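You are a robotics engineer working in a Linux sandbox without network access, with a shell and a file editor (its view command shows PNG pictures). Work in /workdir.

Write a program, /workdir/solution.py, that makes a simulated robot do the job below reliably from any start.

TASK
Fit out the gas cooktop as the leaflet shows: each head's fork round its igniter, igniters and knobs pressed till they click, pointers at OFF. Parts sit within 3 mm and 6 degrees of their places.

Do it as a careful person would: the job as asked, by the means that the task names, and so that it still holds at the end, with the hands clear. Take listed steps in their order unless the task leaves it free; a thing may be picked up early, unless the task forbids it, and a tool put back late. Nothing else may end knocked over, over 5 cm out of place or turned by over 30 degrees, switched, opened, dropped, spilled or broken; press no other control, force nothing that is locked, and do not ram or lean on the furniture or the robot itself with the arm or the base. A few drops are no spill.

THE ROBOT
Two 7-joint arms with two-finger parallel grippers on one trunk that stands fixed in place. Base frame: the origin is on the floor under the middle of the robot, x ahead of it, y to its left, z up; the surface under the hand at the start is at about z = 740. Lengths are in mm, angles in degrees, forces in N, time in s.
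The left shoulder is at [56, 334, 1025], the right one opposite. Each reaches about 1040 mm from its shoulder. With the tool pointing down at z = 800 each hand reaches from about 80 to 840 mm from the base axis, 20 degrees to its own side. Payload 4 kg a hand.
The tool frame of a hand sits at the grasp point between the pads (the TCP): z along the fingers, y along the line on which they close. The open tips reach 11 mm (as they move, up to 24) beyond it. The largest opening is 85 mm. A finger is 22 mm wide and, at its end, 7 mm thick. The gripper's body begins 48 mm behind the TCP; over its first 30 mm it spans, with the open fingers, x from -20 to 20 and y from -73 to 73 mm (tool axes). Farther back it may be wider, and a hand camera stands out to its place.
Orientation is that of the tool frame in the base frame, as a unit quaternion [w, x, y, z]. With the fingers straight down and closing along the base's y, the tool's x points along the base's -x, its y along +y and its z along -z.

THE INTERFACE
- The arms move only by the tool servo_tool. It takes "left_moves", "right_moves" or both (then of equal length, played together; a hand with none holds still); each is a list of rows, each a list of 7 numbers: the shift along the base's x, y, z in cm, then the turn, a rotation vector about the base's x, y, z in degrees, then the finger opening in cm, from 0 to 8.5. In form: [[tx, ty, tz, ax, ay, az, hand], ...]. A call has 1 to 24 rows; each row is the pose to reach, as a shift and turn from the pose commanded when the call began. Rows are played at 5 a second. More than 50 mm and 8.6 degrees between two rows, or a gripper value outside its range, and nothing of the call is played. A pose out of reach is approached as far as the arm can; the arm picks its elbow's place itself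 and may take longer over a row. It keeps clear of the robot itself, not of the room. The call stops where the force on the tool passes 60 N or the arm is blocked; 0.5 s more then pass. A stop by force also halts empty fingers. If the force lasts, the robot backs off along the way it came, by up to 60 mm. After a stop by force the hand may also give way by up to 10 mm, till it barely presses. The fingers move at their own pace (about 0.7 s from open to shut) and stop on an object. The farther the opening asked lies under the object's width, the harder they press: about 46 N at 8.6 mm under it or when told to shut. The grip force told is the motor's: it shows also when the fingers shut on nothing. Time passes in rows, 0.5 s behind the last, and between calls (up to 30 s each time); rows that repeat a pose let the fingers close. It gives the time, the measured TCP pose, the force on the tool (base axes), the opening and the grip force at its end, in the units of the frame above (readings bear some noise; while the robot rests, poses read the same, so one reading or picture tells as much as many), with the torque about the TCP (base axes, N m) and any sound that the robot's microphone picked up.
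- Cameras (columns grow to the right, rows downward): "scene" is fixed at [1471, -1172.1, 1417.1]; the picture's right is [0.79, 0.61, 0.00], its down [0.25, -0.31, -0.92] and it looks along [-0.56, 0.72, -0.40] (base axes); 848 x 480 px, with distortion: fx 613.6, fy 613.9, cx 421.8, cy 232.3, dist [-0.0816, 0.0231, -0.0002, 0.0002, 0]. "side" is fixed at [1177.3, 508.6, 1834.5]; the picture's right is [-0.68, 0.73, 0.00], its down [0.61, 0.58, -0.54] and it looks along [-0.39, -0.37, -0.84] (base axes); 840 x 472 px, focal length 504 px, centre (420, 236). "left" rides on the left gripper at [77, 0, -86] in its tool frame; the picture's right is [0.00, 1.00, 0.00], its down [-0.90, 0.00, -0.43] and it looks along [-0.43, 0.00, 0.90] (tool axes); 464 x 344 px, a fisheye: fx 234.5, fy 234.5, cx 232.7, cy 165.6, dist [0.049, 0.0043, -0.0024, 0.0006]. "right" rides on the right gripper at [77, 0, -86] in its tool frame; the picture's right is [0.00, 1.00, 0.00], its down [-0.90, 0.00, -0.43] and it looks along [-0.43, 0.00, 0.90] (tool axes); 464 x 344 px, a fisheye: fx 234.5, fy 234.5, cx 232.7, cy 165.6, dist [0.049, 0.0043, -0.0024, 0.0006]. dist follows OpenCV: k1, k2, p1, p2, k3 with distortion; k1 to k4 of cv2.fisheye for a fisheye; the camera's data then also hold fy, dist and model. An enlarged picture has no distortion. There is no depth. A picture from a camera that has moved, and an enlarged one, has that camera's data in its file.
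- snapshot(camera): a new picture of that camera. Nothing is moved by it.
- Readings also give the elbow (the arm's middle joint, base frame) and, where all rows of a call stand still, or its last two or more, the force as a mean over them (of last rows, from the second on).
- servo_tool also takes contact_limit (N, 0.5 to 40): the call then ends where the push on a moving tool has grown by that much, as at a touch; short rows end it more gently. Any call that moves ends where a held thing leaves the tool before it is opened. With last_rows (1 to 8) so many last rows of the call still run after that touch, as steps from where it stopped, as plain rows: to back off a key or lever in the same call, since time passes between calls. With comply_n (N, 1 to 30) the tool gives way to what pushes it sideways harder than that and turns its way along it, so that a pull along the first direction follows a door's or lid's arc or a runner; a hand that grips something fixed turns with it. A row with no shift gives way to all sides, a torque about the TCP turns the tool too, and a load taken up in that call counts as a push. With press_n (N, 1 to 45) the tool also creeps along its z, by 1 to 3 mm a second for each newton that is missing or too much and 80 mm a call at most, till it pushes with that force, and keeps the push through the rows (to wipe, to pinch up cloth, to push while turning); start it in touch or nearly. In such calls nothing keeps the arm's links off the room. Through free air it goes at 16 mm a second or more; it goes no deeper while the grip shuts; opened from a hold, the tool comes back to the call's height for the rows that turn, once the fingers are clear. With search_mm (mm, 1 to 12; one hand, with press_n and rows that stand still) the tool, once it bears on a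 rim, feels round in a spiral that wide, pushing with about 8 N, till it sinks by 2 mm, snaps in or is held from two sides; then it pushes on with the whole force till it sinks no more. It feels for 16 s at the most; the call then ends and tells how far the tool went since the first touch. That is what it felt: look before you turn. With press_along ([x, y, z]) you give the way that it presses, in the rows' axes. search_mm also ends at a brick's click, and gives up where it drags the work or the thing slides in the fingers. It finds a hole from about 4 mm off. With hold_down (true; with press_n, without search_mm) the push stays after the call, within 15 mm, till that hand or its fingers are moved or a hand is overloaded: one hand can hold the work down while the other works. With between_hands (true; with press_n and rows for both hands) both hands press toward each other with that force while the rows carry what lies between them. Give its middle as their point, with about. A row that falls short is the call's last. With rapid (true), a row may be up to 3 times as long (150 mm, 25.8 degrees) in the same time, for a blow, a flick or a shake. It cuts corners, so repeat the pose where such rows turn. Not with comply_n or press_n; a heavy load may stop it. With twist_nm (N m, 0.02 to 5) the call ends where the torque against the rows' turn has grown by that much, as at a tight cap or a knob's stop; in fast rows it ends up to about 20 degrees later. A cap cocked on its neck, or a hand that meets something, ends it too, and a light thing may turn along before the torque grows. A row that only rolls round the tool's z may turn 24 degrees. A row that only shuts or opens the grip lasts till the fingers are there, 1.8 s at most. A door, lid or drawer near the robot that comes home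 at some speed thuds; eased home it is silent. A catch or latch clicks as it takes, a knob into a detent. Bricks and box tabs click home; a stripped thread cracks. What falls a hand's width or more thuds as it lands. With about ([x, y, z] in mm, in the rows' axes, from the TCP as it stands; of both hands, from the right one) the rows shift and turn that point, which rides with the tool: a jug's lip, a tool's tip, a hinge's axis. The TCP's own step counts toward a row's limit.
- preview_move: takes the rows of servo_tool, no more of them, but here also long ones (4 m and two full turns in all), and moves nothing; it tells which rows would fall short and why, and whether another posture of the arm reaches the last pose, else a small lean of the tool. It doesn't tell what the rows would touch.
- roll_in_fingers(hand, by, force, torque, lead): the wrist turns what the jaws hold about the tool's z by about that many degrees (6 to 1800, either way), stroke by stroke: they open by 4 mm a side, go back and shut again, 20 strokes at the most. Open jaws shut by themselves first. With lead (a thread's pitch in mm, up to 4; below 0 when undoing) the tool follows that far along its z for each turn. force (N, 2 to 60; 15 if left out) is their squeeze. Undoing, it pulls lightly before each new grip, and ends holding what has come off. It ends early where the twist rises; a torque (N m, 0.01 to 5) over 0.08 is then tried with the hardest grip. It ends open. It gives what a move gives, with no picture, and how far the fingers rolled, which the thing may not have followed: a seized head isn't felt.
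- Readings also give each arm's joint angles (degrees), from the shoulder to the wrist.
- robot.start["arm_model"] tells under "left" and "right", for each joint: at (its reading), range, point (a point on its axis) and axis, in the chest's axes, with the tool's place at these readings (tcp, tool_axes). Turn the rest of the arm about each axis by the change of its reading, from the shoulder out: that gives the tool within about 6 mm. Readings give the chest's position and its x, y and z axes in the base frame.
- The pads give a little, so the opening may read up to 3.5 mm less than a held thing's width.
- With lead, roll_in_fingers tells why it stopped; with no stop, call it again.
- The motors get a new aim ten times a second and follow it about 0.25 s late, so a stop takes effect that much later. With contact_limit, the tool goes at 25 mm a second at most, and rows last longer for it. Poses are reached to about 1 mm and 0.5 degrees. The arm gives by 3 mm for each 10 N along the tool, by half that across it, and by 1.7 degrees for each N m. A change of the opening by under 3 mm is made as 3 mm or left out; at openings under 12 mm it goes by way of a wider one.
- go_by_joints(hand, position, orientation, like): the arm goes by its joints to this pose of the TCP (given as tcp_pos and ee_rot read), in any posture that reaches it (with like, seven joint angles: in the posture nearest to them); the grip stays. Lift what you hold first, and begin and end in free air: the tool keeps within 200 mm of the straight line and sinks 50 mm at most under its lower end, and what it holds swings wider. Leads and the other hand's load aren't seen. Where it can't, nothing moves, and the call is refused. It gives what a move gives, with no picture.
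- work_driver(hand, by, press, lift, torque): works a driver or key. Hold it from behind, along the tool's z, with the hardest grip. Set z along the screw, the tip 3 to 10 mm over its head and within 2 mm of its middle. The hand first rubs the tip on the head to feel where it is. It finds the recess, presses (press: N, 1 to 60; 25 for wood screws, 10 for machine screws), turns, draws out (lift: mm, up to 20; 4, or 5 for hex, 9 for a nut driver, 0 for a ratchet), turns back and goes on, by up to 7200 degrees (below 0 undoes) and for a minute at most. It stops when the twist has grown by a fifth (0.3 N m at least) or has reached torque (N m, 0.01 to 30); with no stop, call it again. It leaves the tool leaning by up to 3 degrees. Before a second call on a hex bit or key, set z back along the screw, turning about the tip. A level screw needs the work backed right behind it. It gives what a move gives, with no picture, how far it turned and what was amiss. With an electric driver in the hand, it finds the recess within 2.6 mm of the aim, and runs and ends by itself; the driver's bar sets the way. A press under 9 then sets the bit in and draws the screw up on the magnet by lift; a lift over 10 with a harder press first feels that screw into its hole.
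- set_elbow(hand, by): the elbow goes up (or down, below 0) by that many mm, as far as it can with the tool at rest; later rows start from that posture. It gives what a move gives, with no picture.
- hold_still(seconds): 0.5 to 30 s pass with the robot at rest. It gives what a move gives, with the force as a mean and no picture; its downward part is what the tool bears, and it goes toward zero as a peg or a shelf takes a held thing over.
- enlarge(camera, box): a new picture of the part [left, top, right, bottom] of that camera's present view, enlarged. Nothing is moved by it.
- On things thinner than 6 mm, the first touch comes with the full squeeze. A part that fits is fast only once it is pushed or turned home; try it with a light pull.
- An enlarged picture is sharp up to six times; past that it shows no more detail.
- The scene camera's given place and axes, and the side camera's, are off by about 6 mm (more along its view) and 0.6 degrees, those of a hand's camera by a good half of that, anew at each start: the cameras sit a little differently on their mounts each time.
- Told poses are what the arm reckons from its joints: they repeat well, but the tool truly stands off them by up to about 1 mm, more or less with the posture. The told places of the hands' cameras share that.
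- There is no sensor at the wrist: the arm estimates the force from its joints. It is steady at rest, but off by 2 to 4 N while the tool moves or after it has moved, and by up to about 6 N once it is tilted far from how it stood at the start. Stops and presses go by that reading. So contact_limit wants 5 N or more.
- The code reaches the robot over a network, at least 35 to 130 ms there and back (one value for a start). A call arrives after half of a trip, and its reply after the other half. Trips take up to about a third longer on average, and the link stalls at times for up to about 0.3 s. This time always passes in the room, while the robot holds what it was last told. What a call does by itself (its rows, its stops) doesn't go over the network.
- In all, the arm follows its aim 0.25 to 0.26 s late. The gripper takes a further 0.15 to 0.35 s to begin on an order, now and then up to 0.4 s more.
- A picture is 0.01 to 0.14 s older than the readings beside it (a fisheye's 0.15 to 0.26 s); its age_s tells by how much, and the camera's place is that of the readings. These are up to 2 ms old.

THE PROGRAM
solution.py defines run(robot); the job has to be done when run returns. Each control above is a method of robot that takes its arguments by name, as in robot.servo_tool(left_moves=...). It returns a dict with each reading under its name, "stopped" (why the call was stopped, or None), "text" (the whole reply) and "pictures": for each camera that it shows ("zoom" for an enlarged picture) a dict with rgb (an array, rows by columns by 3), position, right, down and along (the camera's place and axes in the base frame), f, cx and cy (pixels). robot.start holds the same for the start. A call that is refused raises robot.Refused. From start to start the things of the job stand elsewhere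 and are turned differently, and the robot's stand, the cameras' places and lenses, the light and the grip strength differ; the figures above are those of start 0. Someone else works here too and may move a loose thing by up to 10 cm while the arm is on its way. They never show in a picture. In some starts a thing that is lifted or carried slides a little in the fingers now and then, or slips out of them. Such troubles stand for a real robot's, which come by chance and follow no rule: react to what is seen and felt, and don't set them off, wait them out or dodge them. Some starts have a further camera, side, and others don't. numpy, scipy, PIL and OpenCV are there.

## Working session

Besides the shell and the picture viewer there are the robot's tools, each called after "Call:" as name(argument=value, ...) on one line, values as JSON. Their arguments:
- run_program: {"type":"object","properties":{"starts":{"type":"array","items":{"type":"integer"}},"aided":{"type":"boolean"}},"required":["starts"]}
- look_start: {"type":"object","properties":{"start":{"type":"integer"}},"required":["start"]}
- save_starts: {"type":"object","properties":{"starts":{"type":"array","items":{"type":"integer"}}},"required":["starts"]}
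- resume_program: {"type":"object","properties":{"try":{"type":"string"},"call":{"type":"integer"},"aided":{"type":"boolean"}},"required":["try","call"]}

Start 0 reads:
t: 0.0
left_tcp_pos: [451.3, 303.3, 1084.8]
left_ee_rot: [0.001, -0.001, 1.0, 0.0]
left_ft_force: [0.0, 0.0, 0.0]
left_moment: [0.0, 0.0, 0.0]
left_gripper_width: 85.2
left_grip_force: 0.0
left_joint angles: [-46.2, 30.2, -81.9, 85.4, 29.9, 89.8, 145.4]
left_elbow: [195.0, 486.0, 1392.1]
right_tcp_pos: [431.3, -160.1, 1087.3]
right_ee_rot: [0.0, 0.0, 1.0, 0.0]
right_ft_force: [0.0, 0.0, 0.0]
right_moment: [0.0, 0.0, 0.0]
right_gripper_width: 85.2
right_grip_force: 0.0
right_joint angles: [-7.6, 18.2, -44.9, 82.6, 12.8, 84.4, 142.9]
right_elbow: [184.9, -354.1, 1426.0]
chest position: [0.0, -0.2, 1024.8]
chest axes: [[1.0, 0.0, 0.0], [0.0, 1.0, 0.0], [0.0, 0.0, 1.0]]
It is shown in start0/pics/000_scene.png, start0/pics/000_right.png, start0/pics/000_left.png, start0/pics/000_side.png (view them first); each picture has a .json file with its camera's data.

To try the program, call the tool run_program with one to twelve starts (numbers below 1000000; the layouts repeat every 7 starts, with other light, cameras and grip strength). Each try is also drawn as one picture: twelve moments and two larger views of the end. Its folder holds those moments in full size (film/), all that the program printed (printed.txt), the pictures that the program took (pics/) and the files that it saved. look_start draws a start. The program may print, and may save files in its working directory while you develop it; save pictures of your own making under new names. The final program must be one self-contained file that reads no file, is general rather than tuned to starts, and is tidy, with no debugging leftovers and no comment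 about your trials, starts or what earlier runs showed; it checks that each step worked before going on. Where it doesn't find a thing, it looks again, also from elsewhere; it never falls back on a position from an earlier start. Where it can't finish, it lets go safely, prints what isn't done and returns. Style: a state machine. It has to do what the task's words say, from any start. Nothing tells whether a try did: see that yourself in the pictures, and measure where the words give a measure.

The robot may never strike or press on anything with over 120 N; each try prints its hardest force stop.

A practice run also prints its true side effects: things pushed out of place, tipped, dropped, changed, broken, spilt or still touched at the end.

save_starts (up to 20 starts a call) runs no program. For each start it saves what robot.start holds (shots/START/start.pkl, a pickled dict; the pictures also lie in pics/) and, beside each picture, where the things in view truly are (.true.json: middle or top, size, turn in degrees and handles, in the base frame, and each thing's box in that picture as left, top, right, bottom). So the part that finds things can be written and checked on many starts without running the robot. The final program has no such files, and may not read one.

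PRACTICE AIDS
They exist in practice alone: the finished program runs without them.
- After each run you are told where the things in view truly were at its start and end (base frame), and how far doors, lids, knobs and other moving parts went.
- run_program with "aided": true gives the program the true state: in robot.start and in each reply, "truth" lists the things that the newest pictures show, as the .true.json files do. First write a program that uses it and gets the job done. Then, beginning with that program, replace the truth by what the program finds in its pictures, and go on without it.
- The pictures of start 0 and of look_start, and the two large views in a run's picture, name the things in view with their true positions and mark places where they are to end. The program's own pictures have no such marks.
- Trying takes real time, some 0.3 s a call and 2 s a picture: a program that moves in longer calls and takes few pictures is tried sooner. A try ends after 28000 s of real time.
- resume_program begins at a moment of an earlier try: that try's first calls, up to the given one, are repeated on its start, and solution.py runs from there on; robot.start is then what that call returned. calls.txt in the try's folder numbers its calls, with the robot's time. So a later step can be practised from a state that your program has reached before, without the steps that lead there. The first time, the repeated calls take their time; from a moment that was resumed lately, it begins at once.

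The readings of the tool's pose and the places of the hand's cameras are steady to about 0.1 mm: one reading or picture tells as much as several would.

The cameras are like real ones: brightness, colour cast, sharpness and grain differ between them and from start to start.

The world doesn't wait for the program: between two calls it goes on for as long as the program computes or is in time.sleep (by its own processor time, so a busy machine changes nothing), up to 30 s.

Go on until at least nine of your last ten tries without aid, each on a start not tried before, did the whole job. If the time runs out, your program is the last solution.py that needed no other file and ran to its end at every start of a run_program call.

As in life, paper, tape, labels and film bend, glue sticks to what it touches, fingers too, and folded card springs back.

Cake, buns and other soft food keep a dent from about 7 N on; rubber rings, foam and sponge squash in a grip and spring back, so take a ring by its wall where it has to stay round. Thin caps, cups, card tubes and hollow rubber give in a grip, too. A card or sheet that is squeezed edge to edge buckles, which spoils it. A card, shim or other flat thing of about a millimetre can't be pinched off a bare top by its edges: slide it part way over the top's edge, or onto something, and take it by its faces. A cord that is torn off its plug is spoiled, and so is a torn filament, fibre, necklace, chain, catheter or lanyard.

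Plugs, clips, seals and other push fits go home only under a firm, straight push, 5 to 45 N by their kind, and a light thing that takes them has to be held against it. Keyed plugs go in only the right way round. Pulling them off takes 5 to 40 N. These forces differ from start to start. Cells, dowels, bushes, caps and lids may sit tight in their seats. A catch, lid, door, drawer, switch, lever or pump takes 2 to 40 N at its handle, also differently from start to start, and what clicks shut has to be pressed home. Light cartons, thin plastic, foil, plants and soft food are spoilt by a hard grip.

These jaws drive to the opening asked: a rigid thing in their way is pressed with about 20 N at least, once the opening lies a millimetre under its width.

```bash
cd /workdir; ls -laR . | head -50; nproc; free -g; python3 -c "import cv2, scipy, numpy; print(cv2.__version__, scipy.__version__, numpy.__version__)"; for f in start0/pics/*.json; do echo $f; cat $f; echo; done
```

```text
.:
total 16
drwxr-xr-x  4 agent agent 4096 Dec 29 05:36 .
drwxr-xr-x 22 root  root  4096 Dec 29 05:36 ..
drwxr-xr-x  2 agent agent 4096 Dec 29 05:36 pics
drwxr-xr-x  3 agent agent 4096 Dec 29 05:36 start0

./pics:
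total 8
drwxr-xr-x 2 agent agent 4096 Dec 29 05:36 .
drwxr-xr-x 4 agent agent 4096 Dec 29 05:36 ..

./start0:
total 12
drwxr-xr-x 3 agent agent 4096 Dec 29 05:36 .
drwxr-xr-x 4 agent agent 4096 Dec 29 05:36 ..
drwxr-xr-x 2 agent agent 4096 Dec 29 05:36 pics

./start0/pics:
total 1656
drwxr-xr-x 2 agent agent   4096 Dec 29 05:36 .
drwxr-xr-x 3 agent agent   4096 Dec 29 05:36 ..
-rw-r--r-- 1 agent agent    269 Jan  1  1970 000_left.json
-rw-r--r-- 1 agent agent 251951 Jan  1  1970 000_left.png
-rw-r--r-- 1 agent agent    267 Jan  1  1970 000_right.json
-rw-r--r-- 1 agent agent 280790 Jan  1  1970 000_right.png
-rw-r--r-- 1 agent agent    275 Jan  1  1970 000_scene.json
-rw-r--r-- 1 agent agent 497381 Jan  1  1970 000_scene.png
-rw-r--r-- 1 agent agent    197 Jan  1  1970 000_side.json
-rw-r--r-- 1 agent agent 634477 Jan  1  1970 000_side.png
2
               total        used        free      shared  buff/cache   available
Mem:               3           0           3           0           0           3
Swap:              0           0           0
4.12.0 1.16.1 2.3.5
start0/pics/000_left.json
{"position": [373.9, 302.9, 1169.5], "right": [-0.0016, 1.0, -0.0004], "down": [0.9017, 0.0016, 0.4324], "along": [0.4324, 0.0003, -0.9017], "f": 234.5, "cx": 232.7, "cy": 165.6, "fy": 234.5, "dist": [0.049, 0.0043, -0.0024, 0.0006], "model": "fisheye", "age_s": 0.219}
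start0/pics/000_right.json
{"position": [354.4, -159.1, 1173.6], "right": [0.0002, 1.0, 0.0004], "down": [0.902, -0.0003, 0.4316], "along": [0.4316, 0.0003, -0.902], "f": 234.5, "cx": 232.7, "cy": 165.6, "fy": 234.5, "dist": [0.049, 0.0043, -0.0024, 0.0006], "model": "fisheye", "age_s": 0.177}
start0/pics/000_scene.json
{"position": [1471.0, -1172.1, 1417.1], "right": [0.7885, 0.615, 0.0], "down": [0.2452, -0.3144, -0.9171], "along": [-0.564, 0.7231, -0.3988], "f": 613.6, "cx": 421.8, "cy": 232.3, "fy": 613.9, "dist": [-0.0816, 0.0231, -0.0002, 0.0002, 0], "model": "radial", "age_s": 0.079}
start0/pics/000_side.json
{"position": [1177.3, 508.6, 1834.5], "right": [-0.6832, 0.7302, 0.0], "down": [0.6149, 0.5754, -0.5393], "along": [-0.3938, -0.3684, -0.8421], "f": 503.5, "cx": 420.0, "cy": 236.0, "age_s": 0.056}
```

View /workdir/start0/pics/000_scene.png

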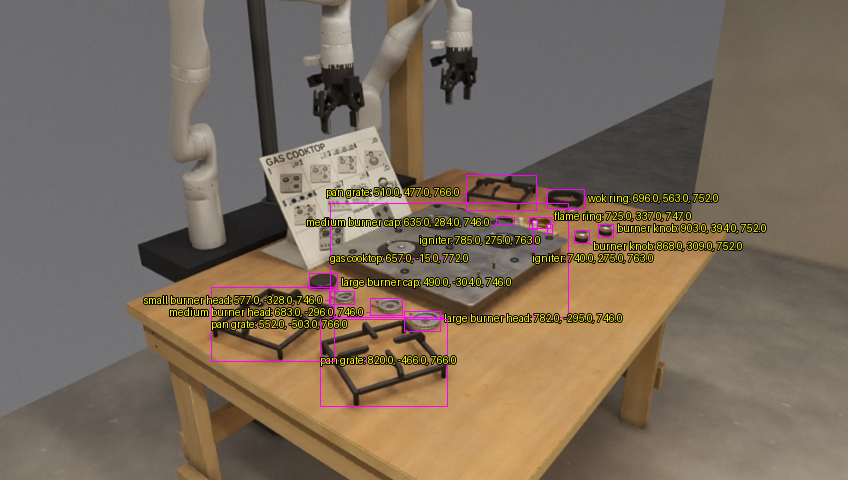

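View /workdir/start0/pics/000_right.png

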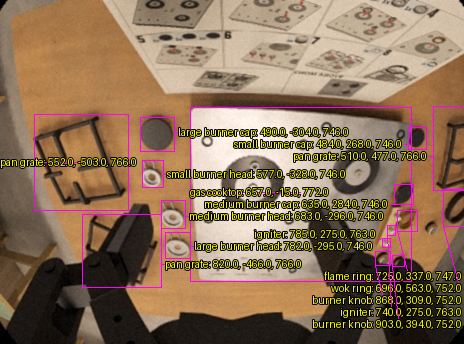

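View /workdir/start0/pics/000_left.png

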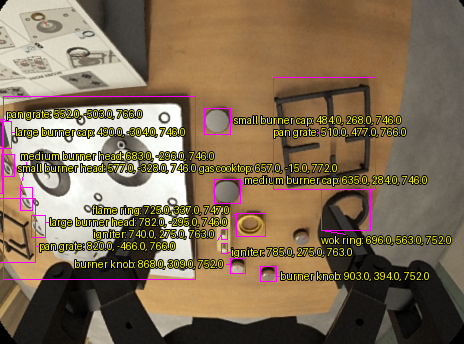

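View /workdir/start0/pics/000_side.png

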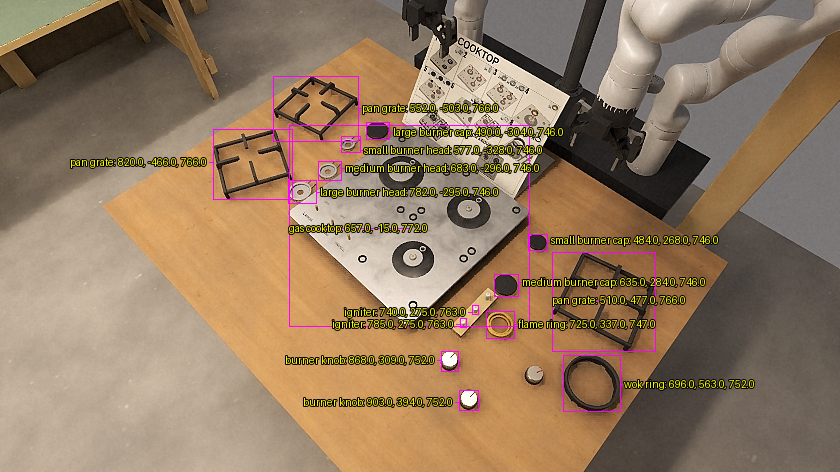

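Call:
save_starts(starts=[0,1,2,3,4,5,6,7,8,9,10,11,12,13])

```text
shots/0: start.pkl, pics/000_scene.true.json, pics/000_right.true.json, pics/000_left.true.json, pics/000_side.true.json
shots/1: start.pkl, pics/000_scene.true.json, pics/000_right.true.json, pics/000_left.true.json, pics/000_side.true.json
shots/2: start.pkl, pics/000_scene.true.json, pics/000_right.true.json, pics/000_left.true.json, pics/000_side.true.json
shots/3: start.pkl, pics/000_scene.true.json, pics/000_right.true.json, pics/000_left.true.json, pics/000_side.true.json
shots/4: start.pkl, pics/000_scene.true.json, pics/000_right.true.json, pics/000_left.true.json, pics/000_side.true.json
shots/5: start.pkl, pics/000_scene.true.json, pics/000_right.true.json, pics/000_left.true.json, pics/000_side.true.json
shots/6: start.pkl, pics/000_scene.true.json, pics/000_right.true.json, pics/000_left.true.json, pics/000_side.true.json
shots/7: start.pkl, pics/000_scene.true.json, pics/000_right.true.json, pics/000_left.true.json, pics/000_side.true.json
shots/8: start.pkl, pics/000_scene.true.json, pics/000_right.true.json, pics/000_left.true.json, pics/000_side.true.json
shots/9: start.pkl, pics/000_scene.true.json, pics/000_right.true.json, pics/000_left.true.json, pics/000_side.true.json
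shots/10: start.pkl, pics/000_scene.true.json, pics/000_right.true.json, pics/000_left.true.json, pics/000_side.true.json
shots/11: start.pkl, pics/000_scene.true.json, pics/000_right.true.json, pics/000_left.true.json, pics/000_side.true.json
shots/12: start.pkl, pics/000_scene.true.json, pics/000_right.true.json, pics/000_left.true.json, pics/000_side.true.json
shots/13: start.pkl, pics/000_scene.true.json, pics/000_right.true.json, pics/000_left.true.json, pics/000_side.true.json
```

```bash
cd /workdir; ls -R shots/0; cat shots/0/pics/000_side.true.json; echo; python3 -c "
import pickle
d=pickle.load(open('shots/0/start.pkl','rb'))
for k,v in d.items():
    if k!='pictures': print(k, v)
for k,v in d['pictures'].items(): print(k, {a:(b if a!='rgb' else b.shape) for a,b in v.items()})
"
```

```text
shots/0:
pics
start.pkl

shots/0/pics:
000_left.json
000_left.png
000_left.true.json
000_right.json
000_right.png
000_right.true.json
000_scene.json
000_scene.png
000_scene.true.json
000_side.json
000_side.png
000_side.true.json
{"time_s": 0.0, "things": [{"name": "gas cooktop", "centre": [657.0, -15.0, 772.0], "size": [440.0, 440.0, 64.0], "yaw": 88.0, "tilt": 0, "foot_top_z": [740.0, 804.0], "box": [289, 125, 529, 326]}, {"name": "large burner head", "centre": [782.0, -295.0, 746.0], "size": [62.0, 79.0, 12.0], "yaw": 94.0, "tilt": 0, "foot_top_z": [740.0, 752.0], "box": [288, 180, 316, 203]}, {"name": "large burner cap", "centre": [490.0, -304.0, 746.0], "size": [66.0, 66.0, 13.0], "yaw": 82.0, "tilt": 0, "foot_top_z": [740.0, 753.0], "box": [366, 122, 389, 139]}, {"name": "pan grate", "centre": [820.0, -466.0, 766.0], "size": [181.0, 181.0, 52.0], "yaw": 65.0, "tilt": 0, "foot_top_z": [740.0, 792.0], "box": [213, 129, 292, 199]}, {"name": "medium burner head", "centre":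 [683.0, -296.0, 746.0], "size": [52.0, 69.0, 12.0], "yaw": 101.0, "tilt": 0, "foot_top_z": [740.0, 752.0], "box": [318, 161, 341, 180]}, {"name": "medium burner cap", "centre": [635.0, 284.0, 746.0], "size": [56.0, 56.0, 13.0], "yaw": 75.0, "tilt": 0, "foot_top_z": [740.0, 753.0], "box": [494, 274, 518, 296]}, {"name": "pan grate", "centre": [552.0, -503.0, 766.0], "size": [181.0, 181.0, 52.0], "yaw": 100.0, "tilt": 0, "foot_top_z": [740.0, 792.0], "box": [273, 76, 358, 141]}, {"name": "small burner head", "centre": [577.0, -328.0, 746.0], "size": [42.0, 59.0, 12.0], "yaw": 95.0, "tilt": 0, "foot_top_z": [740.0, 752.0], "box": [341, 136, 360, 152]}, {"name": "small burner cap", "centre": [484.0, 268.0, 746.0], "size": [46.0, 46.0, 13.0], "yaw": 57.0, "tilt": 0, "foot_top_z": [740.0, 753.0], "box": [528, 234, 547, 250]}, {"name": "pan grate", "centre": [510.0, 477.0, 766.0], "size": [181.0, 181.0, 52.0], "yaw": 102.0, "tilt": 0, "foot_top_z": [740.0, 792.0], "box": [552, 252, 655, 351]}, {"name": "flame ring", "centre": [725.0, 337.0, 747.0], "size": [62.0, 62.0, 14.0], "yaw": 86.0, "tilt": 0, "foot_top_z": [740.0, 754.0], "box": [486, 311, 514, 338]}, {"name": "wok ring", "centre": [696.0, 563.0, 752.0], "size": [116.0, 116.0, 24.0], "yaw": 89.0, "tilt": 0, "foot_top_z": [740.0, 764.0], "box": [563, 355, 620, 411]}, {"name": "igniter", "centre": [785.0, 275.0, 763.0], "size": [12.0, 12.0, 33.0], "yaw": 90.0, "tilt": 0, "foot_top_z": [747.0, 780.0], "box": [460, 318, 466, 327]}, {"name": "burner knob", "centre": [868.0, 309.0, 752.0], "size": [38.0, 38.0, 25.0], "yaw": 93.0, "tilt": 0, "foot_top_z": [740.0, 765.0], "box": [441, 351, 458, 371]}, {"name": "igniter", "centre": [740.0, 275.0, 763.0], "size": [12.0, 12.0, 33.0], "yaw": 90.0, "tilt": 0, "foot_top_z": [747.0, 780.0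], "box": [472, 305, 478, 314]}, {"name": "burner knob", "centre": [903.0, 394.0, 752.0], "size": [38.0, 38.0, 25.0], "yaw": 86.0, "tilt": 0, "foot_top_z": [740.0, 765.0], "box": [459, 390, 478, 410]}]}
stopped None
text t: 0.0
left_tcp_pos: [451.3, 303.3, 1084.8]
left_ee_rot: [0.001, -0.001, 1.0, 0.0]
left_ft_force: [0.0, 0.0, 0.0]
left_moment: [0.0, 0.0, 0.0]
left_gripper_width: 85.2
left_grip_force: 0.0
left_joint angles: [-46.2, 30.2, -81.9, 85.4, 29.9, 89.8, 145.4]
left_elbow: [195.0, 486.0, 1392.1]
right_tcp_pos: [431.3, -160.1, 1087.3]
right_ee_rot: [0.0, 0.0, 1.0, 0.0]
right_ft_force: [0.0, 0.0, 0.0]
right_moment: [0.0, 0.0, 0.0]
right_gripper_width: 85.2
right_grip_force: 0.0
right_joint angles: [-7.6, 18.2, -44.9, 82.6, 12.8, 84.4, 142.9]
right_elbow: [184.9, -354.1, 1426.0]
chest position: [0.0, -0.2, 1024.8]
chest axes: [[1.0, 0.0, 0.0], [0.0, 1.0, 0.0], [0.0, 0.0, 1.0]]
t 0.0
left_tcp_pos [451.3, 303.3, 1084.8]
left_ee_rot [0.001, -0.001, 1.0, 0.0]
left_ft_force [0.0, 0.0, 0.0]
left_moment [0.0, 0.0, 0.0]
left_gripper_width 85.2
left_grip_force 0.0
left_joint angles [-46.2, 30.2, -81.9, 85.4, 29.9, 89.8, 145.4]
left_elbow [195.0, 486.0, 1392.1]
right_tcp_pos [431.3, -160.1, 1087.3]
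right_ee_rot [0.0, 0.0, 1.0, 0.0]
right_ft_force [0.0, 0.0, 0.0]
right_moment [0.0, 0.0, 0.0]
right_gripper_width 85.2
right_grip_force 0.0
right_joint angles [-7.6, 18.2, -44.9, 82.6, 12.8, 84.4, 142.9]
right_elbow [184.9, -354.1, 1426.0]
chest position [0.0, -0.2, 1024.8]
chest axes [[1.0, 0.0, 0.0], [0.0, 1.0, 0.0], [0.0, 0.0, 1.0]]
arm_model {'left': {'at': [-46.16, 30.21, -81.86, 85.38, 29.91, 89.81, 145.44], 'range': [[-175.0, 175.0], [-126.0, 126.0], [-175.0, 175.0], [2.0, 145.0], [-175.0, 175.0], [-117.0, 117.0], [-175.0, 175.0]], 'point': [[60.0, 330.0, -128.4], [56.1, 333.7, 0.0], [124.9, 414.5, 181.8], [195.1, 486.3, 366.8], [363.7, 363.7, 369.6], [450.9, 303.6, 369.5], [451.1, 303.4, 202.0]], 'axis': [[0.0, 0.0, -1.0], [-0.7213, 0.6927, 0.0], [0.3486, 0.363, 0.8642], [0.4904, 0.7151, -0.4982], [0.8242, -0.5662, -0.0015], [0.5662, 0.8242, 0.0006], [0.0018, -0.0005, -1.0]], 'slides': [False, False, False, False, False, False, False], 'tcp': [451.4, 303.3, 60.0], 'tool_axes': [[-1.0, -0.0012, -0.0018], [-0.0012, 1.0, -0.0005], [0.0018, -0.0005, -1.0]]}, 'right': {'at': [-7.62, 18.21, -44.9, 82.57, 12.82, 84.42, 142.91], 'range': [[-175.0, 175.0], [-126.0, 126.0], [-175.0, 175.0], [2.0, 145.0], [-175.0, 175.0], [-117.0, 117.0], [-175.0, 175.0]], 'point': [[60.0, -330.0, -128.4], [59.3, -335.3, 0.0], [123.6, -350.4, 199.8], [185.1, -354.0, 401.1], [347.0, -224.0, 382.4], [431.1, -160.3, 372.1], [431.1, -160.1, 204.7]], 'axis': [[0.0, 0.0, 1.0], [0.1326, 0.9912, 0.0], [-0.3097, 0.0414, -0.9499], [-0.5707, 0.791, 0.2206], [-0.7942, -0.5999, 0.0966], [-0.6027, 0.7979, -0.0003], [-0.0007, -0.0001, 1.0]], 'slides': [False, False, False, False, False, False, False], 'tcp': [431.2, -160.1, 62.6], 'tool_axes': [[-1.0, 0.0003, -0.0007], [0.0003, 1.0, 0.0001], [0.0007, 0.0001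, -1.0]]}}
scene {'position': array([ 1471. , -1172.1,  1417.1]), 'right': array([0.7885, 0.615 , 0.    ]), 'down': array([ 0.2452, -0.3144, -0.9171]), 'along': array([-0.564 ,  0.7231, -0.3988]), 'f': 613.6, 'cx': 421.8, 'cy': 232.3, 'fy': 613.9, 'dist': array([-0.0816,  0.0231, -0.0002,  0.0002,  0.    ]), 'model': 'radial', 'age_s': 0.079, 'rgb': (480, 848, 3)}
right {'position': array([ 354.4, -159.1, 1173.6]), 'right': array([2.e-04, 1.e+00, 4.e-04]), 'down': array([ 9.020e-01, -3.000e-04,  4.316e-01]), 'along': array([ 4.316e-01,  3.000e-04, -9.020e-01]), 'f': 234.5, 'cx': 232.7, 'cy': 165.6, 'fy': 234.5, 'dist': array([ 0.049 ,  0.0043, -0.0024,  0.0006]), 'model': 'fisheye', 'age_s': 0.177, 'rgb': (344, 464, 3)}
left {'position': array([ 373.9,  302.9, 1169.5]), 'right': array([-1.6e-03,  1.0e+00, -4.0e-04]), 'down': array([0.9017, 0.0016, 0.4324]), 'along': array([ 4.324e-01,  3.000e-04, -9.017e-01]), 'f': 234.5, 'cx': 232.7, 'cy': 165.6, 'fy': 234.5, 'dist': array([ 0.049 ,  0.0043, -0.0024,  0.0006]), 'model': 'fisheye', 'age_s': 0.219, 'rgb': (344, 464, 3)}
side {'position': array([1177.3,  508.6, 1834.5]), 'right': array([-0.6832,  0.7302,  0.    ]), 'down': array([ 0.6149,  0.5754, -0.5393]), 'along': array([-0.3938, -0.3684, -0.8421]), 'f': 503.5, 'cx': 420.0, 'cy': 236.0, 'age_s': 0.056, 'rgb': (472, 840, 3)}
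```

```bash
cd /workdir; mkdir -p v; python3 -c "
import pickle, numpy as np, cv2
from PIL import Image
ims=[]
for s in range(7):
    d=pickle.load(open(f'shots/{s}/start.pkl','rb'))
    print(s, list(d['pictures']), d['left_tcp_pos'], d['right_tcp_pos'], d['chest position'])
    for k in d['pictures']: print('   ',k, d['pictures'][k]['position'], d['pictures'][k]['f'], d['pictures'][k]['rgb'].shape)
    ims.append(d['pictures'].get('side',d['pictures']['scene'])['rgb'][:472,:840])
ims.append(ims[0]*0)
Image.fromarray(np.vstack([np.hstack(ims[0:2]),np.hstack(ims[2:4])])).save('v/a.png')
Image.fromarray(np.vstack([np.hstack(ims[4:6]),np.hstack(ims[6:8])])).save('v/b.png')
"
cat > truth.py <<'E'
import json,glob,sys
def things(s):
    out=[]
    for f in sorted(glob.glob(f'/workdir/shots/{s}/pics/*.true.json')):
        for t in json.load(open(f))['things']:
            if not any(o['name']==t['name'] and o['centre']==t['centre'] for o in out): out.append(t)
    return out
if __name__=='__main__':
    for s in sys.argv[1:]:
        print('start',s)
        for t in sorted(things(s),key=lambda t:t['name']): print('  ',t['name'],t['centre'],t['size'],t['yaw'],{k:v for k,v in t.items() if k not in('name','centre','size','yaw','tilt','foot_top_z','box')})
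E
python3 truth.py 0 1 2 3 4 5 6 7
```

```text
0 ['scene', 'right', 'left', 'side'] [451.3, 303.3, 1084.8] [431.3, -160.1, 1087.3] [0.0, -0.2, 1024.8]
    scene [ 1471.  -1172.1  1417.1] 613.6 (480, 848, 3)
    right [ 354.4 -159.1 1173.6] 234.5 (344, 464, 3)
    left [ 373.9  302.9 1169.5] 234.5 (344, 464, 3)
    side [1177.3  508.6 1834.5] 503.5 (472, 840, 3)
1 ['scene', 'right', 'left', 'side'] [451.4, 302.1, 1096.4] [434.5, -150.0, 1088.1] [0.1, 0.0, 1024.6]
    scene [ 1639.4 -1013.1  1379.1] 613.6 (480, 848, 3)
    right [ 358.8 -150.3 1174.5] 234.5 (344, 464, 3)
    left [ 374.7  302.3 1181.1] 234.5 (344, 464, 3)
    side [1302.2  716.7 2013.3] 637.1 (472, 840, 3)
2 ['scene', 'right', 'left', 'side'] [479.2, 256.9, 1041.8] [429.1, -166.2, 1069.2] [0.1, 0.1, 1024.7]
    scene [1412.8 -721.  1344.4] 584.7 (480, 848, 3)
    right [ 353.1 -166.8 1155.3] 234.5 (344, 464, 3)
    left [ 402.3  257.6 1126.3] 234.5 (344, 464, 3)
    side [1177.2  436.5 1792.8] 511.6 (472, 840, 3)
3 ['scene', 'right', 'left', 'side'] [451.7, 301.9, 1097.1] [507.0, -195.7, 1040.9] [0.0, 0.1, 1024.9]
    scene [1348.7 -813.2 1378.9] 576.6 (480, 848, 3)
    right [ 430.7 -194.8 1124.8] 234.5 (344, 464, 3)
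    left [ 374.7  301.8 1181.8] 234.5 (344, 464, 3)
    side [1253.3  823.5 1518.1] 564.5 (472, 840, 3)
4 ['scene', 'right', 'left', 'side'] [503.0, 365.5, 1001.2] [442.5, -124.5, 1083.0] [-0.1, 0.2, 1024.6]
    scene [  977.3 -1057.9  1137.5] 613.6 (480, 848, 3)
    right [ 366.4 -125.2 1169.2] 234.5 (344, 464, 3)
    left [ 425.9  365.6 1086.1] 234.5 (344, 464, 3)
    side [ 966.8  841.3 1667. ] 465.6 (472, 840, 3)
5 ['scene', 'right', 'left', 'side'] [462.3, 286.5, 1038.4] [515.2, -170.9, 1002.8] [-0.1, 0.1, 1024.8]
    scene [1258.9 -929.1 1187.3] 608.5 (480, 848, 3)
    right [ 439.6 -170.1 1089.2] 234.5 (344, 464, 3)
    left [ 384.8  286.3 1122.8] 234.5 (344, 464, 3)
    side [1254.9 -975.4 1871.2] 648.4 (472, 840, 3)
6 ['scene', 'right', 'left', 'side'] [407.2, 213.3, 1092.5] [443.6, -119.4, 1086.6] [-0.1, -0.1, 1024.9]
    scene [ 1588.  -1068.6  1432.2] 613.6 (480, 848, 3)
    right [ 367.6 -120.1 1172.8] 234.5 (344, 464, 3)
    left [ 330.5  213.8 1176.9] 234.5 (344, 464, 3)
    side [1362.9  667.1 1567.5] 577.2 (472, 840, 3)
start 0
   burner knob [868.0, 309.0, 752.0] [38.0, 38.0, 25.0] 93.0 {}
   burner knob [903.0, 394.0, 752.0] [38.0, 38.0, 25.0] 86.0 {}
   flame ring [725.0, 337.0, 747.0] [62.0, 62.0, 14.0] 86.0 {}
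   gas cooktop [657.0, -15.0, 772.0] [440.0, 440.0, 64.0] 88.0 {}
   igniter [785.0, 275.0, 763.0] [12.0, 12.0, 33.0] 90.0 {}
   igniter [740.0, 275.0, 763.0] [12.0, 12.0, 33.0] 90.0 {}
   large burner cap [490.0, -304.0, 746.0] [66.0, 66.0, 13.0] 82.0 {}
   large burner head [782.0, -295.0, 746.0] [62.0, 79.0, 12.0] 94.0 {}
   medium burner cap [635.0, 284.0, 746.0] [56.0, 56.0, 13.0] 75.0 {}
   medium burner head [683.0, -296.0, 746.0] [52.0, 69.0, 12.0] 101.0 {}
   pan grate [820.0, -466.0, 766.0] [181.0, 181.0, 52.0] 65.0 {}
   pan grate [552.0, -503.0, 766.0] [181.0, 181.0, 52.0] 100.0 {}
   pan grate [510.0, 477.0, 766.0] [181.0, 181.0, 52.0] 102.0 {}
   small burner cap [484.0, 268.0, 746.0] [46.0, 46.0, 13.0] 57.0 {}
   small burner head [577.0, -328.0, 746.0] [42.0, 59.0, 12.0] 95.0 {}
   wok ring [696.0, 563.0, 752.0] [116.0, 116.0, 24.0] 89.0 {}
start 1
   burner knob [909.0, 331.0, 752.0] [38.0, 38.0, 25.0] 88.0 {}
   burner knob [786.0, 337.0, 752.0] [38.0, 38.0, 25.0] 92.0 {}
   flame ring [693.0, 380.0, 747.0] [62.0, 62.0, 14.0] 97.0 {}
   gas cooktop [655.0, 12.0, 772.0] [440.0, 440.0, 64.0] 90.0 {}
   igniter [785.0, 275.0, 763.0] [12.0, 12.0, 33.0] 90.0 {}
   igniter [740.0, 275.0, 763.0] [12.0, 12.0, 33.0] 90.0 {}
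   large burner cap [412.0, -279.0, 746.0] [66.0, 66.0, 13.0] 80.0 {}
   large burner head [805.0, -306.0, 746.0] [62.0, 79.0, 12.0] 78.0 {}
   medium burner cap [608.0, 322.0, 746.0] [56.0, 56.0, 13.0] 74.0 {}
   medium burner head [682.0, -275.0, 746.0] [52.0, 69.0, 12.0] 87.0 {}
   pan grate [769.0, -488.0, 766.0] [181.0, 181.0, 52.0] 79.0 {}
   pan grate [478.0, -460.0, 766.0] [181.0, 181.0, 52.0] 98.0 {}
   pan grate [450.0, 458.0, 766.0] [181.0, 181.0, 52.0] 90.0 {}
   small burner cap [514.0, 290.0, 746.0] [46.0, 46.0, 13.0] 106.0 {}
   small burner head [581.0, -260.0, 746.0] [42.0, 59.0, 12.0] 95.0 {}
   wok ring [664.0, 495.0, 752.0] [116.0, 116.0, 24.0] 85.0 {}
start 2
   burner knob [914.0, 274.0, 752.0] [38.0, 38.0, 25.0] 81.0 {}
   burner knob [857.0, 432.0, 752.0] [38.0, 38.0, 25.0] 88.0 {}
   flame ring [707.0, 362.0, 747.0] [62.0, 62.0, 14.0] 88.0 {}
   gas cooktop [666.0, -10.0, 772.0] [440.0, 440.0, 64.0] 90.0 {}
   igniter [785.0, 275.0, 763.0] [12.0, 12.0, 33.0] 90.0 {}
   igniter [740.0, 275.0, 763.0] [12.0, 12.0, 33.0] 90.0 {}
   large burner cap [419.0, -288.0, 746.0] [66.0, 66.0, 13.0] 97.0 {}
   large burner head [783.0, -316.0, 746.0] [62.0, 79.0, 12.0] 81.0 {}
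   medium burner cap [631.0, 280.0, 746.0] [56.0, 56.0, 13.0] 82.0 {}
   medium burner head [679.0, -315.0, 746.0] [52.0, 69.0, 12.0] 83.0 {}
   pan grate [779.0, -477.0, 766.0] [181.0, 181.0, 52.0] 79.0 {}
   pan grate [478.0, -443.0, 766.0] [181.0, 181.0, 52.0] 96.0 {}
   pan grate [484.0, 453.0, 766.0] [181.0, 181.0, 52.0] 93.0 {}
   small burner cap [454.0, 258.0, 746.0] [46.0, 46.0, 13.0] 91.0 {}
   small burner head [564.0, -283.0, 746.0] [42.0, 59.0, 12.0] 104.0 {}
   wok ring [696.0, 489.0, 752.0] [116.0, 116.0, 24.0] 96.0 {}
start 3
   burner knob [808.0, 335.0, 752.0] [38.0, 38.0, 25.0] 63.0 {}
   burner knob [884.0, 367.0, 752.0] [38.0, 38.0, 25.0] 77.0 {}
   flame ring [666.0, 394.0, 747.0] [62.0, 62.0, 14.0] 79.0 {}
   gas cooktop [678.0, -9.0, 772.0] [440.0, 440.0, 64.0] 85.0 {}
   igniter [785.0, 275.0, 763.0] [12.0, 12.0, 33.0] 90.0 {}
   igniter [740.0, 275.0, 763.0] [12.0, 12.0, 33.0] 90.0 {}
   large burner cap [468.0, -312.0, 746.0] [66.0, 66.0, 13.0] 65.0 {}
   large burner head [776.0, -307.0, 746.0] [62.0, 79.0, 12.0] 95.0 {}
   medium burner cap [608.0, 303.0, 746.0] [56.0, 56.0, 13.0] 84.0 {}
   medium burner head [680.0, -287.0, 746.0] [52.0, 69.0, 12.0] 91.0 {}
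   pan grate [748.0, -468.0, 766.0] [181.0, 181.0, 52.0] 80.0 {}
   pan grate [468.0, -485.0, 766.0] [181.0, 181.0, 52.0] 95.0 {}
   pan grate [493.0, 461.0, 766.0] [181.0, 181.0, 52.0] 75.0 {}
   small burner cap [501.0, 280.0, 746.0] [46.0, 46.0, 13.0] 79.0 {}
   small burner head [592.0, -313.0, 746.0] [42.0, 59.0, 12.0] 106.0 {}
   wok ring [693.0, 551.0, 752.0] [116.0, 116.0, 24.0] 88.0 {}
start 4
   burner knob [856.0, 340.0, 752.0] [38.0, 38.0, 25.0] 74.0 {}
   burner knob [773.0, 422.0, 752.0] [38.0, 38.0, 25.0] 90.0 {}
   flame ring [699.0, 395.0, 747.0] [62.0, 62.0, 14.0] 86.0 {}
   gas cooktop [689.0, -4.0, 772.0] [440.0, 440.0, 64.0] 94.0 {}
   igniter [785.0, 275.0, 763.0] [12.0, 12.0, 33.0] 90.0 {}
   igniter [740.0, 275.0, 763.0] [12.0, 12.0, 33.0] 90.0 {}
   large burner cap [455.0, -300.0, 746.0] [66.0, 66.0, 13.0] 90.0 {}
   large burner head [790.0, -299.0, 746.0] [62.0, 79.0, 12.0] 67.0 {}
   medium burner cap [624.0, 306.0, 746.0] [56.0, 56.0, 13.0] 81.0 {}
   medium burner head [678.0, -313.0, 746.0] [52.0, 69.0, 12.0] 109.0 {}
   pan grate [769.0, -465.0, 766.0] [181.0, 181.0, 52.0] 84.0 {}
   pan grate [493.0, -469.0, 766.0] [181.0, 181.0, 52.0] 83.0 {}
   pan grate [489.0, 478.0, 766.0] [181.0, 181.0, 52.0] 96.0 {}
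   small burner cap [445.0, 297.0, 746.0] [46.0, 46.0, 13.0] 78.0 {}
   small burner head [586.0, -303.0, 746.0] [42.0, 59.0, 12.0] 94.0 {}
   wok ring [683.0, 542.0, 752.0] [116.0, 116.0, 24.0] 104.0 {}
start 5
   burner knob [869.0, 291.0, 752.0] [38.0, 38.0, 25.0] 89.0 {}
   burner knob [774.0, 344.0, 752.0] [38.0, 38.0, 25.0] 84.0 {}
   flame ring [691.0, 398.0, 747.0] [62.0, 62.0, 14.0] 102.0 {}
   gas cooktop [689.0, -13.0, 772.0] [440.0, 440.0, 64.0] 89.0 {}
   igniter [785.0, 275.0, 763.0] [12.0, 12.0, 33.0] 90.0 {}
   igniter [740.0, 275.0, 763.0] [12.0, 12.0, 33.0] 90.0 {}
   large burner cap [510.0, -312.0, 746.0] [66.0, 66.0, 13.0] 92.0 {}
   large burner head [825.0, -297.0, 746.0] [62.0, 79.0, 12.0] 103.0 {}
   medium burner cap [611.0, 289.0, 746.0] [56.0, 56.0, 13.0] 81.0 {}
   medium burner head [692.0, -293.0, 746.0] [52.0, 69.0, 12.0] 59.0 {}
   pan grate [737.0, -451.0, 766.0] [181.0, 181.0, 52.0] 86.0 {}
   pan grate [509.0, -492.0, 766.0] [181.0, 181.0, 52.0] 90.0 {}
   pan grate [506.0, 469.0, 766.0] [181.0, 181.0, 52.0] 123.0 {}
   small burner cap [500.0, 277.0, 746.0] [46.0, 46.0, 13.0] 105.0 {}
   small burner head [595.0, -304.0, 746.0] [42.0, 59.0, 12.0] 93.0 {}
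   wok ring [705.0, 530.0, 752.0] [116.0, 116.0, 24.0] 90.0 {}
start 6
   burner knob [896.0, 294.0, 752.0] [38.0, 38.0, 25.0] 77.0 {}
   burner knob [768.0, 405.0, 752.0] [38.0, 38.0, 25.0] 119.0 {}
   flame ring [682.0, 372.0, 747.0] [62.0, 62.0, 14.0] 62.0 {}
   gas cooktop [692.0, -5.0, 772.0] [440.0, 440.0, 64.0] 94.0 {}
   igniter [785.0, 275.0, 763.0] [12.0, 12.0, 33.0] 90.0 {}
   igniter [740.0, 275.0, 763.0] [12.0, 12.0, 33.0] 90.0 {}
   large burner cap [481.0, -295.0, 746.0] [66.0, 66.0, 13.0] 101.0 {}
   large burner head [781.0, -295.0, 746.0] [62.0, 79.0, 12.0] 84.0 {}
   medium burner cap [639.0, 282.0, 746.0] [56.0, 56.0, 13.0] 98.0 {}
   medium burner head [683.0, -290.0, 746.0] [52.0, 69.0, 12.0] 81.0 {}
   pan grate [764.0, -466.0, 766.0] [181.0, 181.0, 52.0] 69.0 {}
   pan grate [466.0, -464.0, 766.0] [181.0, 181.0, 52.0] 71.0 {}
   pan grate [513.0, 445.0, 766.0] [181.0, 181.0, 52.0] 93.0 {}
   small burner cap [563.0, 305.0, 746.0] [46.0, 46.0, 13.0] 73.0 {}
   small burner head [583.0, -281.0, 746.0] [42.0, 59.0, 12.0] 95.0 {}
   wok ring [698.0, 537.0, 752.0] [116.0, 116.0, 24.0] 90.0 {}
start 7
   burner knob [868.0, 309.0, 752.0] [38.0, 38.0, 25.0] 93.0 {}
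   burner knob [903.0, 394.0, 752.0] [38.0, 38.0, 25.0] 86.0 {}
   flame ring [725.0, 337.0, 747.0] [62.0, 62.0, 14.0] 86.0 {}
   gas cooktop [657.0, -15.0, 772.0] [440.0, 440.0, 64.0] 88.0 {}
   igniter [785.0, 275.0, 763.0] [12.0, 12.0, 33.0] 90.0 {}
   igniter [740.0, 275.0, 763.0] [12.0, 12.0, 33.0] 90.0 {}
   large burner cap [490.0, -304.0, 746.0] [66.0, 66.0, 13.0] 82.0 {}
   large burner head [782.0, -295.0, 746.0] [62.0, 79.0, 12.0] 94.0 {}
   medium burner cap [635.0, 284.0, 746.0] [56.0, 56.0, 13.0] 75.0 {}
   medium burner head [683.0, -296.0, 746.0] [52.0, 69.0, 12.0] 101.0 {}
   pan grate [820.0, -466.0, 766.0] [181.0, 181.0, 52.0] 65.0 {}
   pan grate [552.0, -503.0, 766.0] [181.0, 181.0, 52.0] 100.0 {}
   pan grate [510.0, 477.0, 766.0] [181.0, 181.0, 52.0] 102.0 {}
   small burner cap [484.0, 268.0, 746.0] [46.0, 46.0, 13.0] 57.0 {}
   small burner head [577.0, -328.0, 746.0] [42.0, 59.0, 12.0] 95.0 {}
   wok ring [696.0, 563.0, 752.0] [116.0, 116.0, 24.0] 89.0 {}
```

View /workdir/v/a.png

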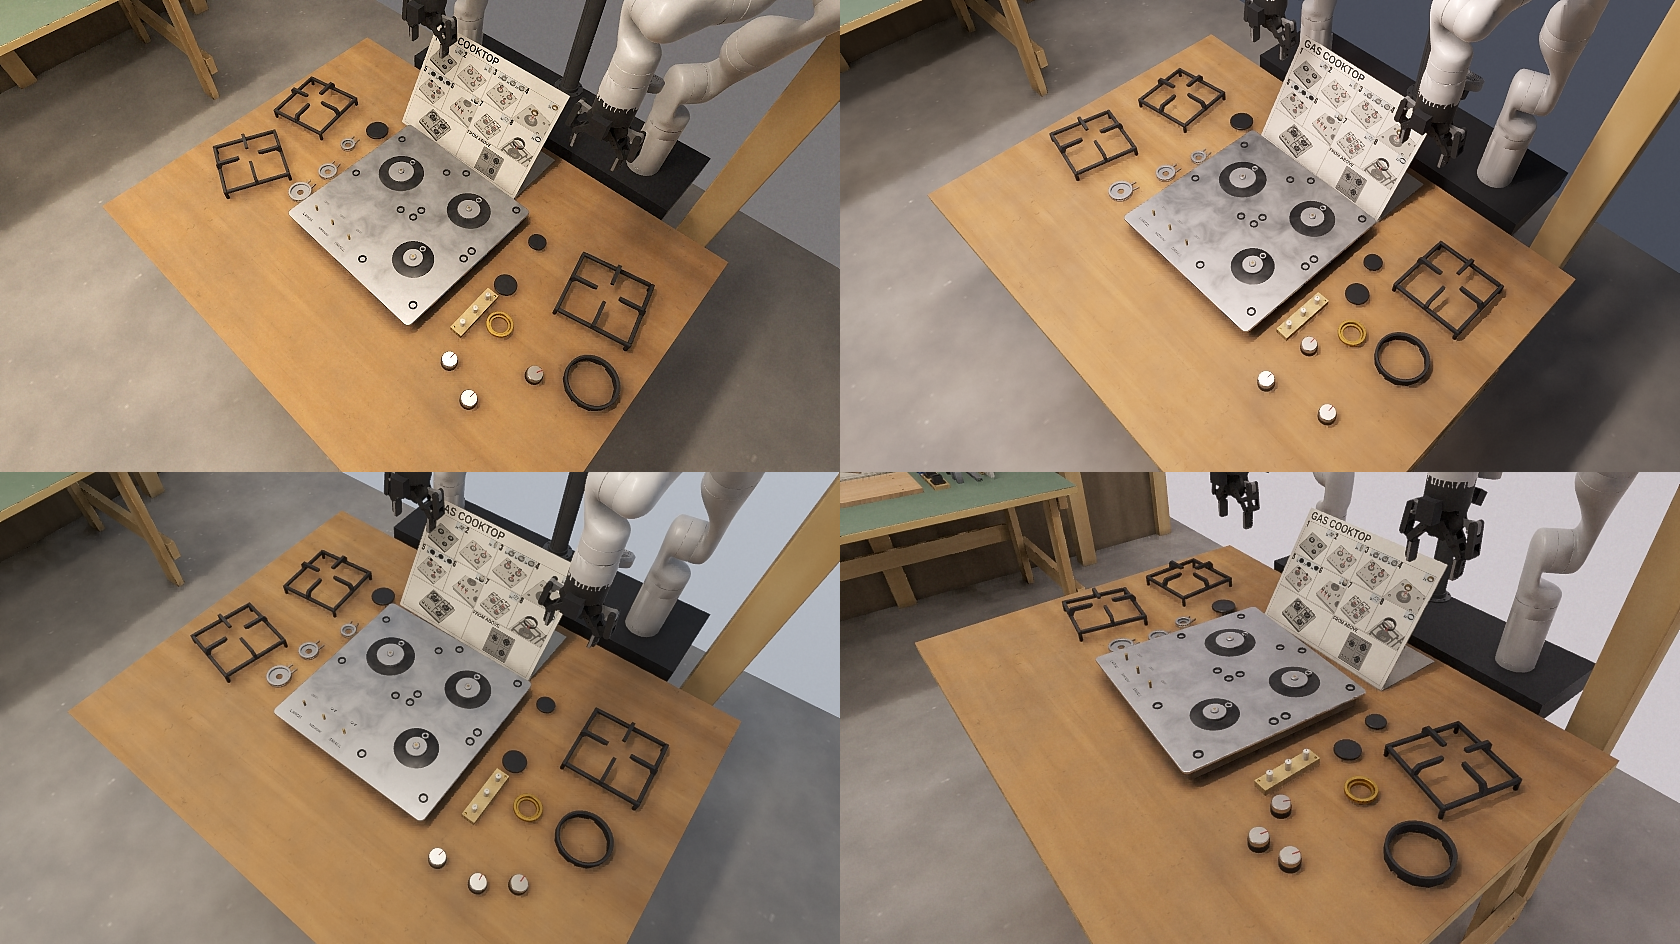

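View /workdir/v/b.png

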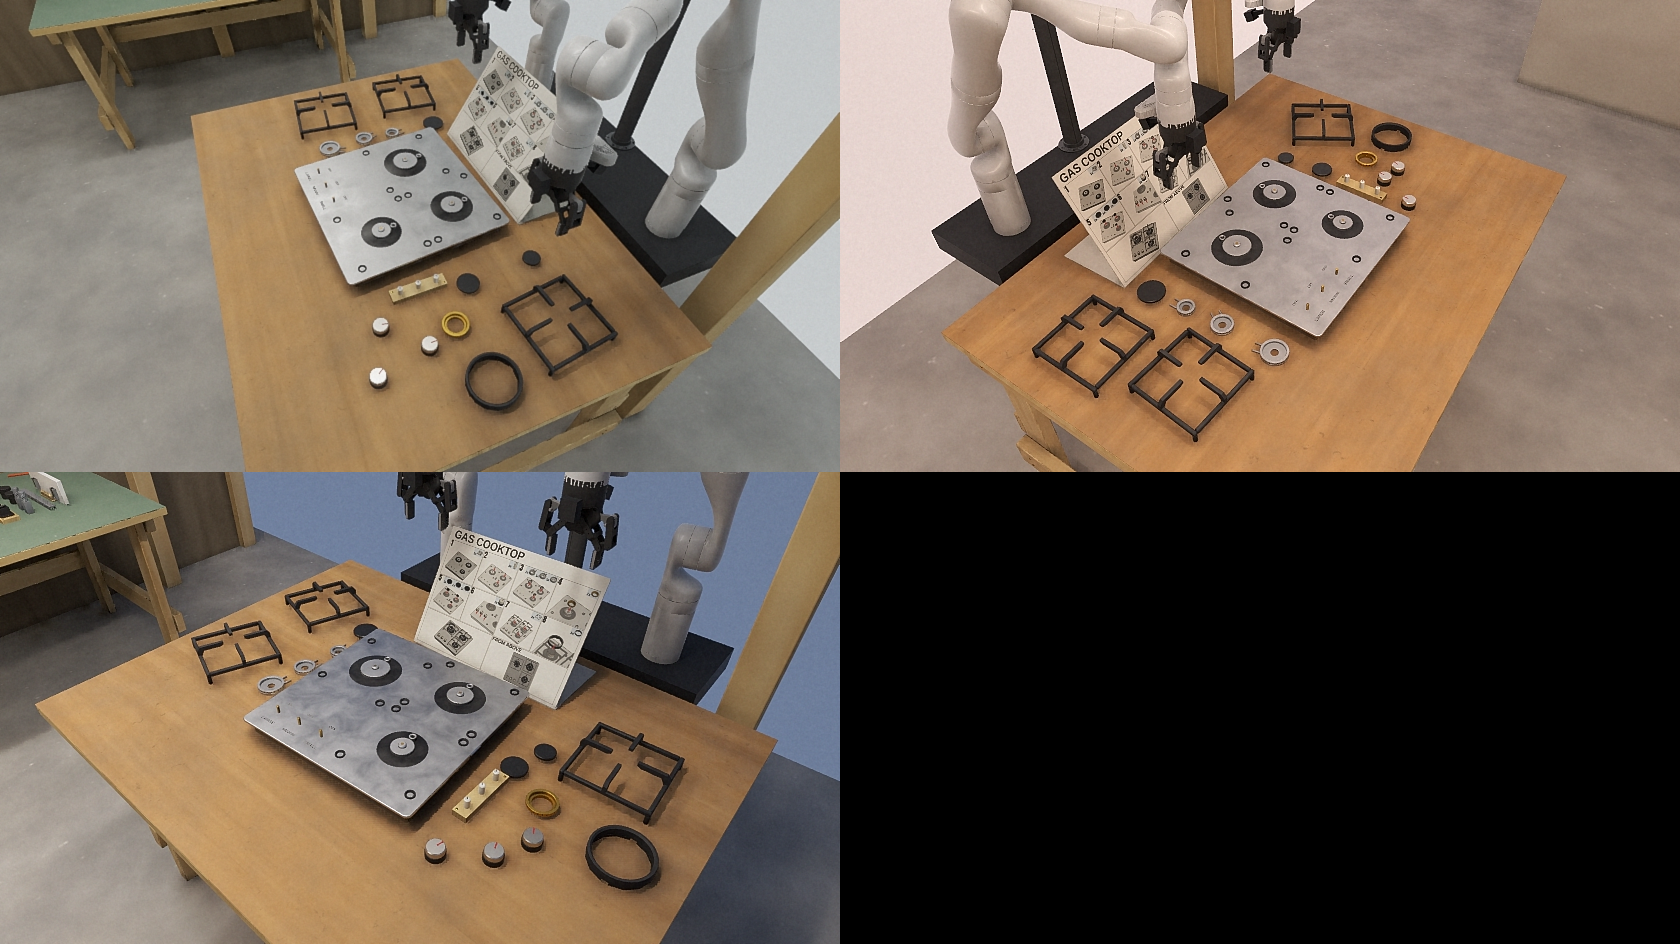

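```bash
cd /workdir; cat > solution.py <<'E'
import numpy as np
from PIL import Image
def run(robot):
    def z(cam, box, name):
        r = robot.enlarge(camera=cam, box=box)
        p = r['pictures']['zoom']
        print(name, {k:(v if k!='rgb' else v.shape) for k,v in p.items()})
        print(r['text'])
        Image.fromarray(p['rgb']).save(name+'.png')
    z('side',[410,45,620,240],'leaf_all')
    z('side',[425,60,525,140],'leaf_a')
    z('side',[505,70,615,150],'leaf_b')
    z('side',[415,105,515,190],'leaf_c')
    z('side',[495,120,605,210],'leaf_d')
    z('side',[480,160,590,235],'leaf_e')
    z('side',[240,150,540,350],'top')
    z('side',[410,260,580,410],'parts')
    z('side',[240,150,390,240],'heads')
    z('right',[100,0,464,130],'rleaf')
E
```

```text
(no output)
```

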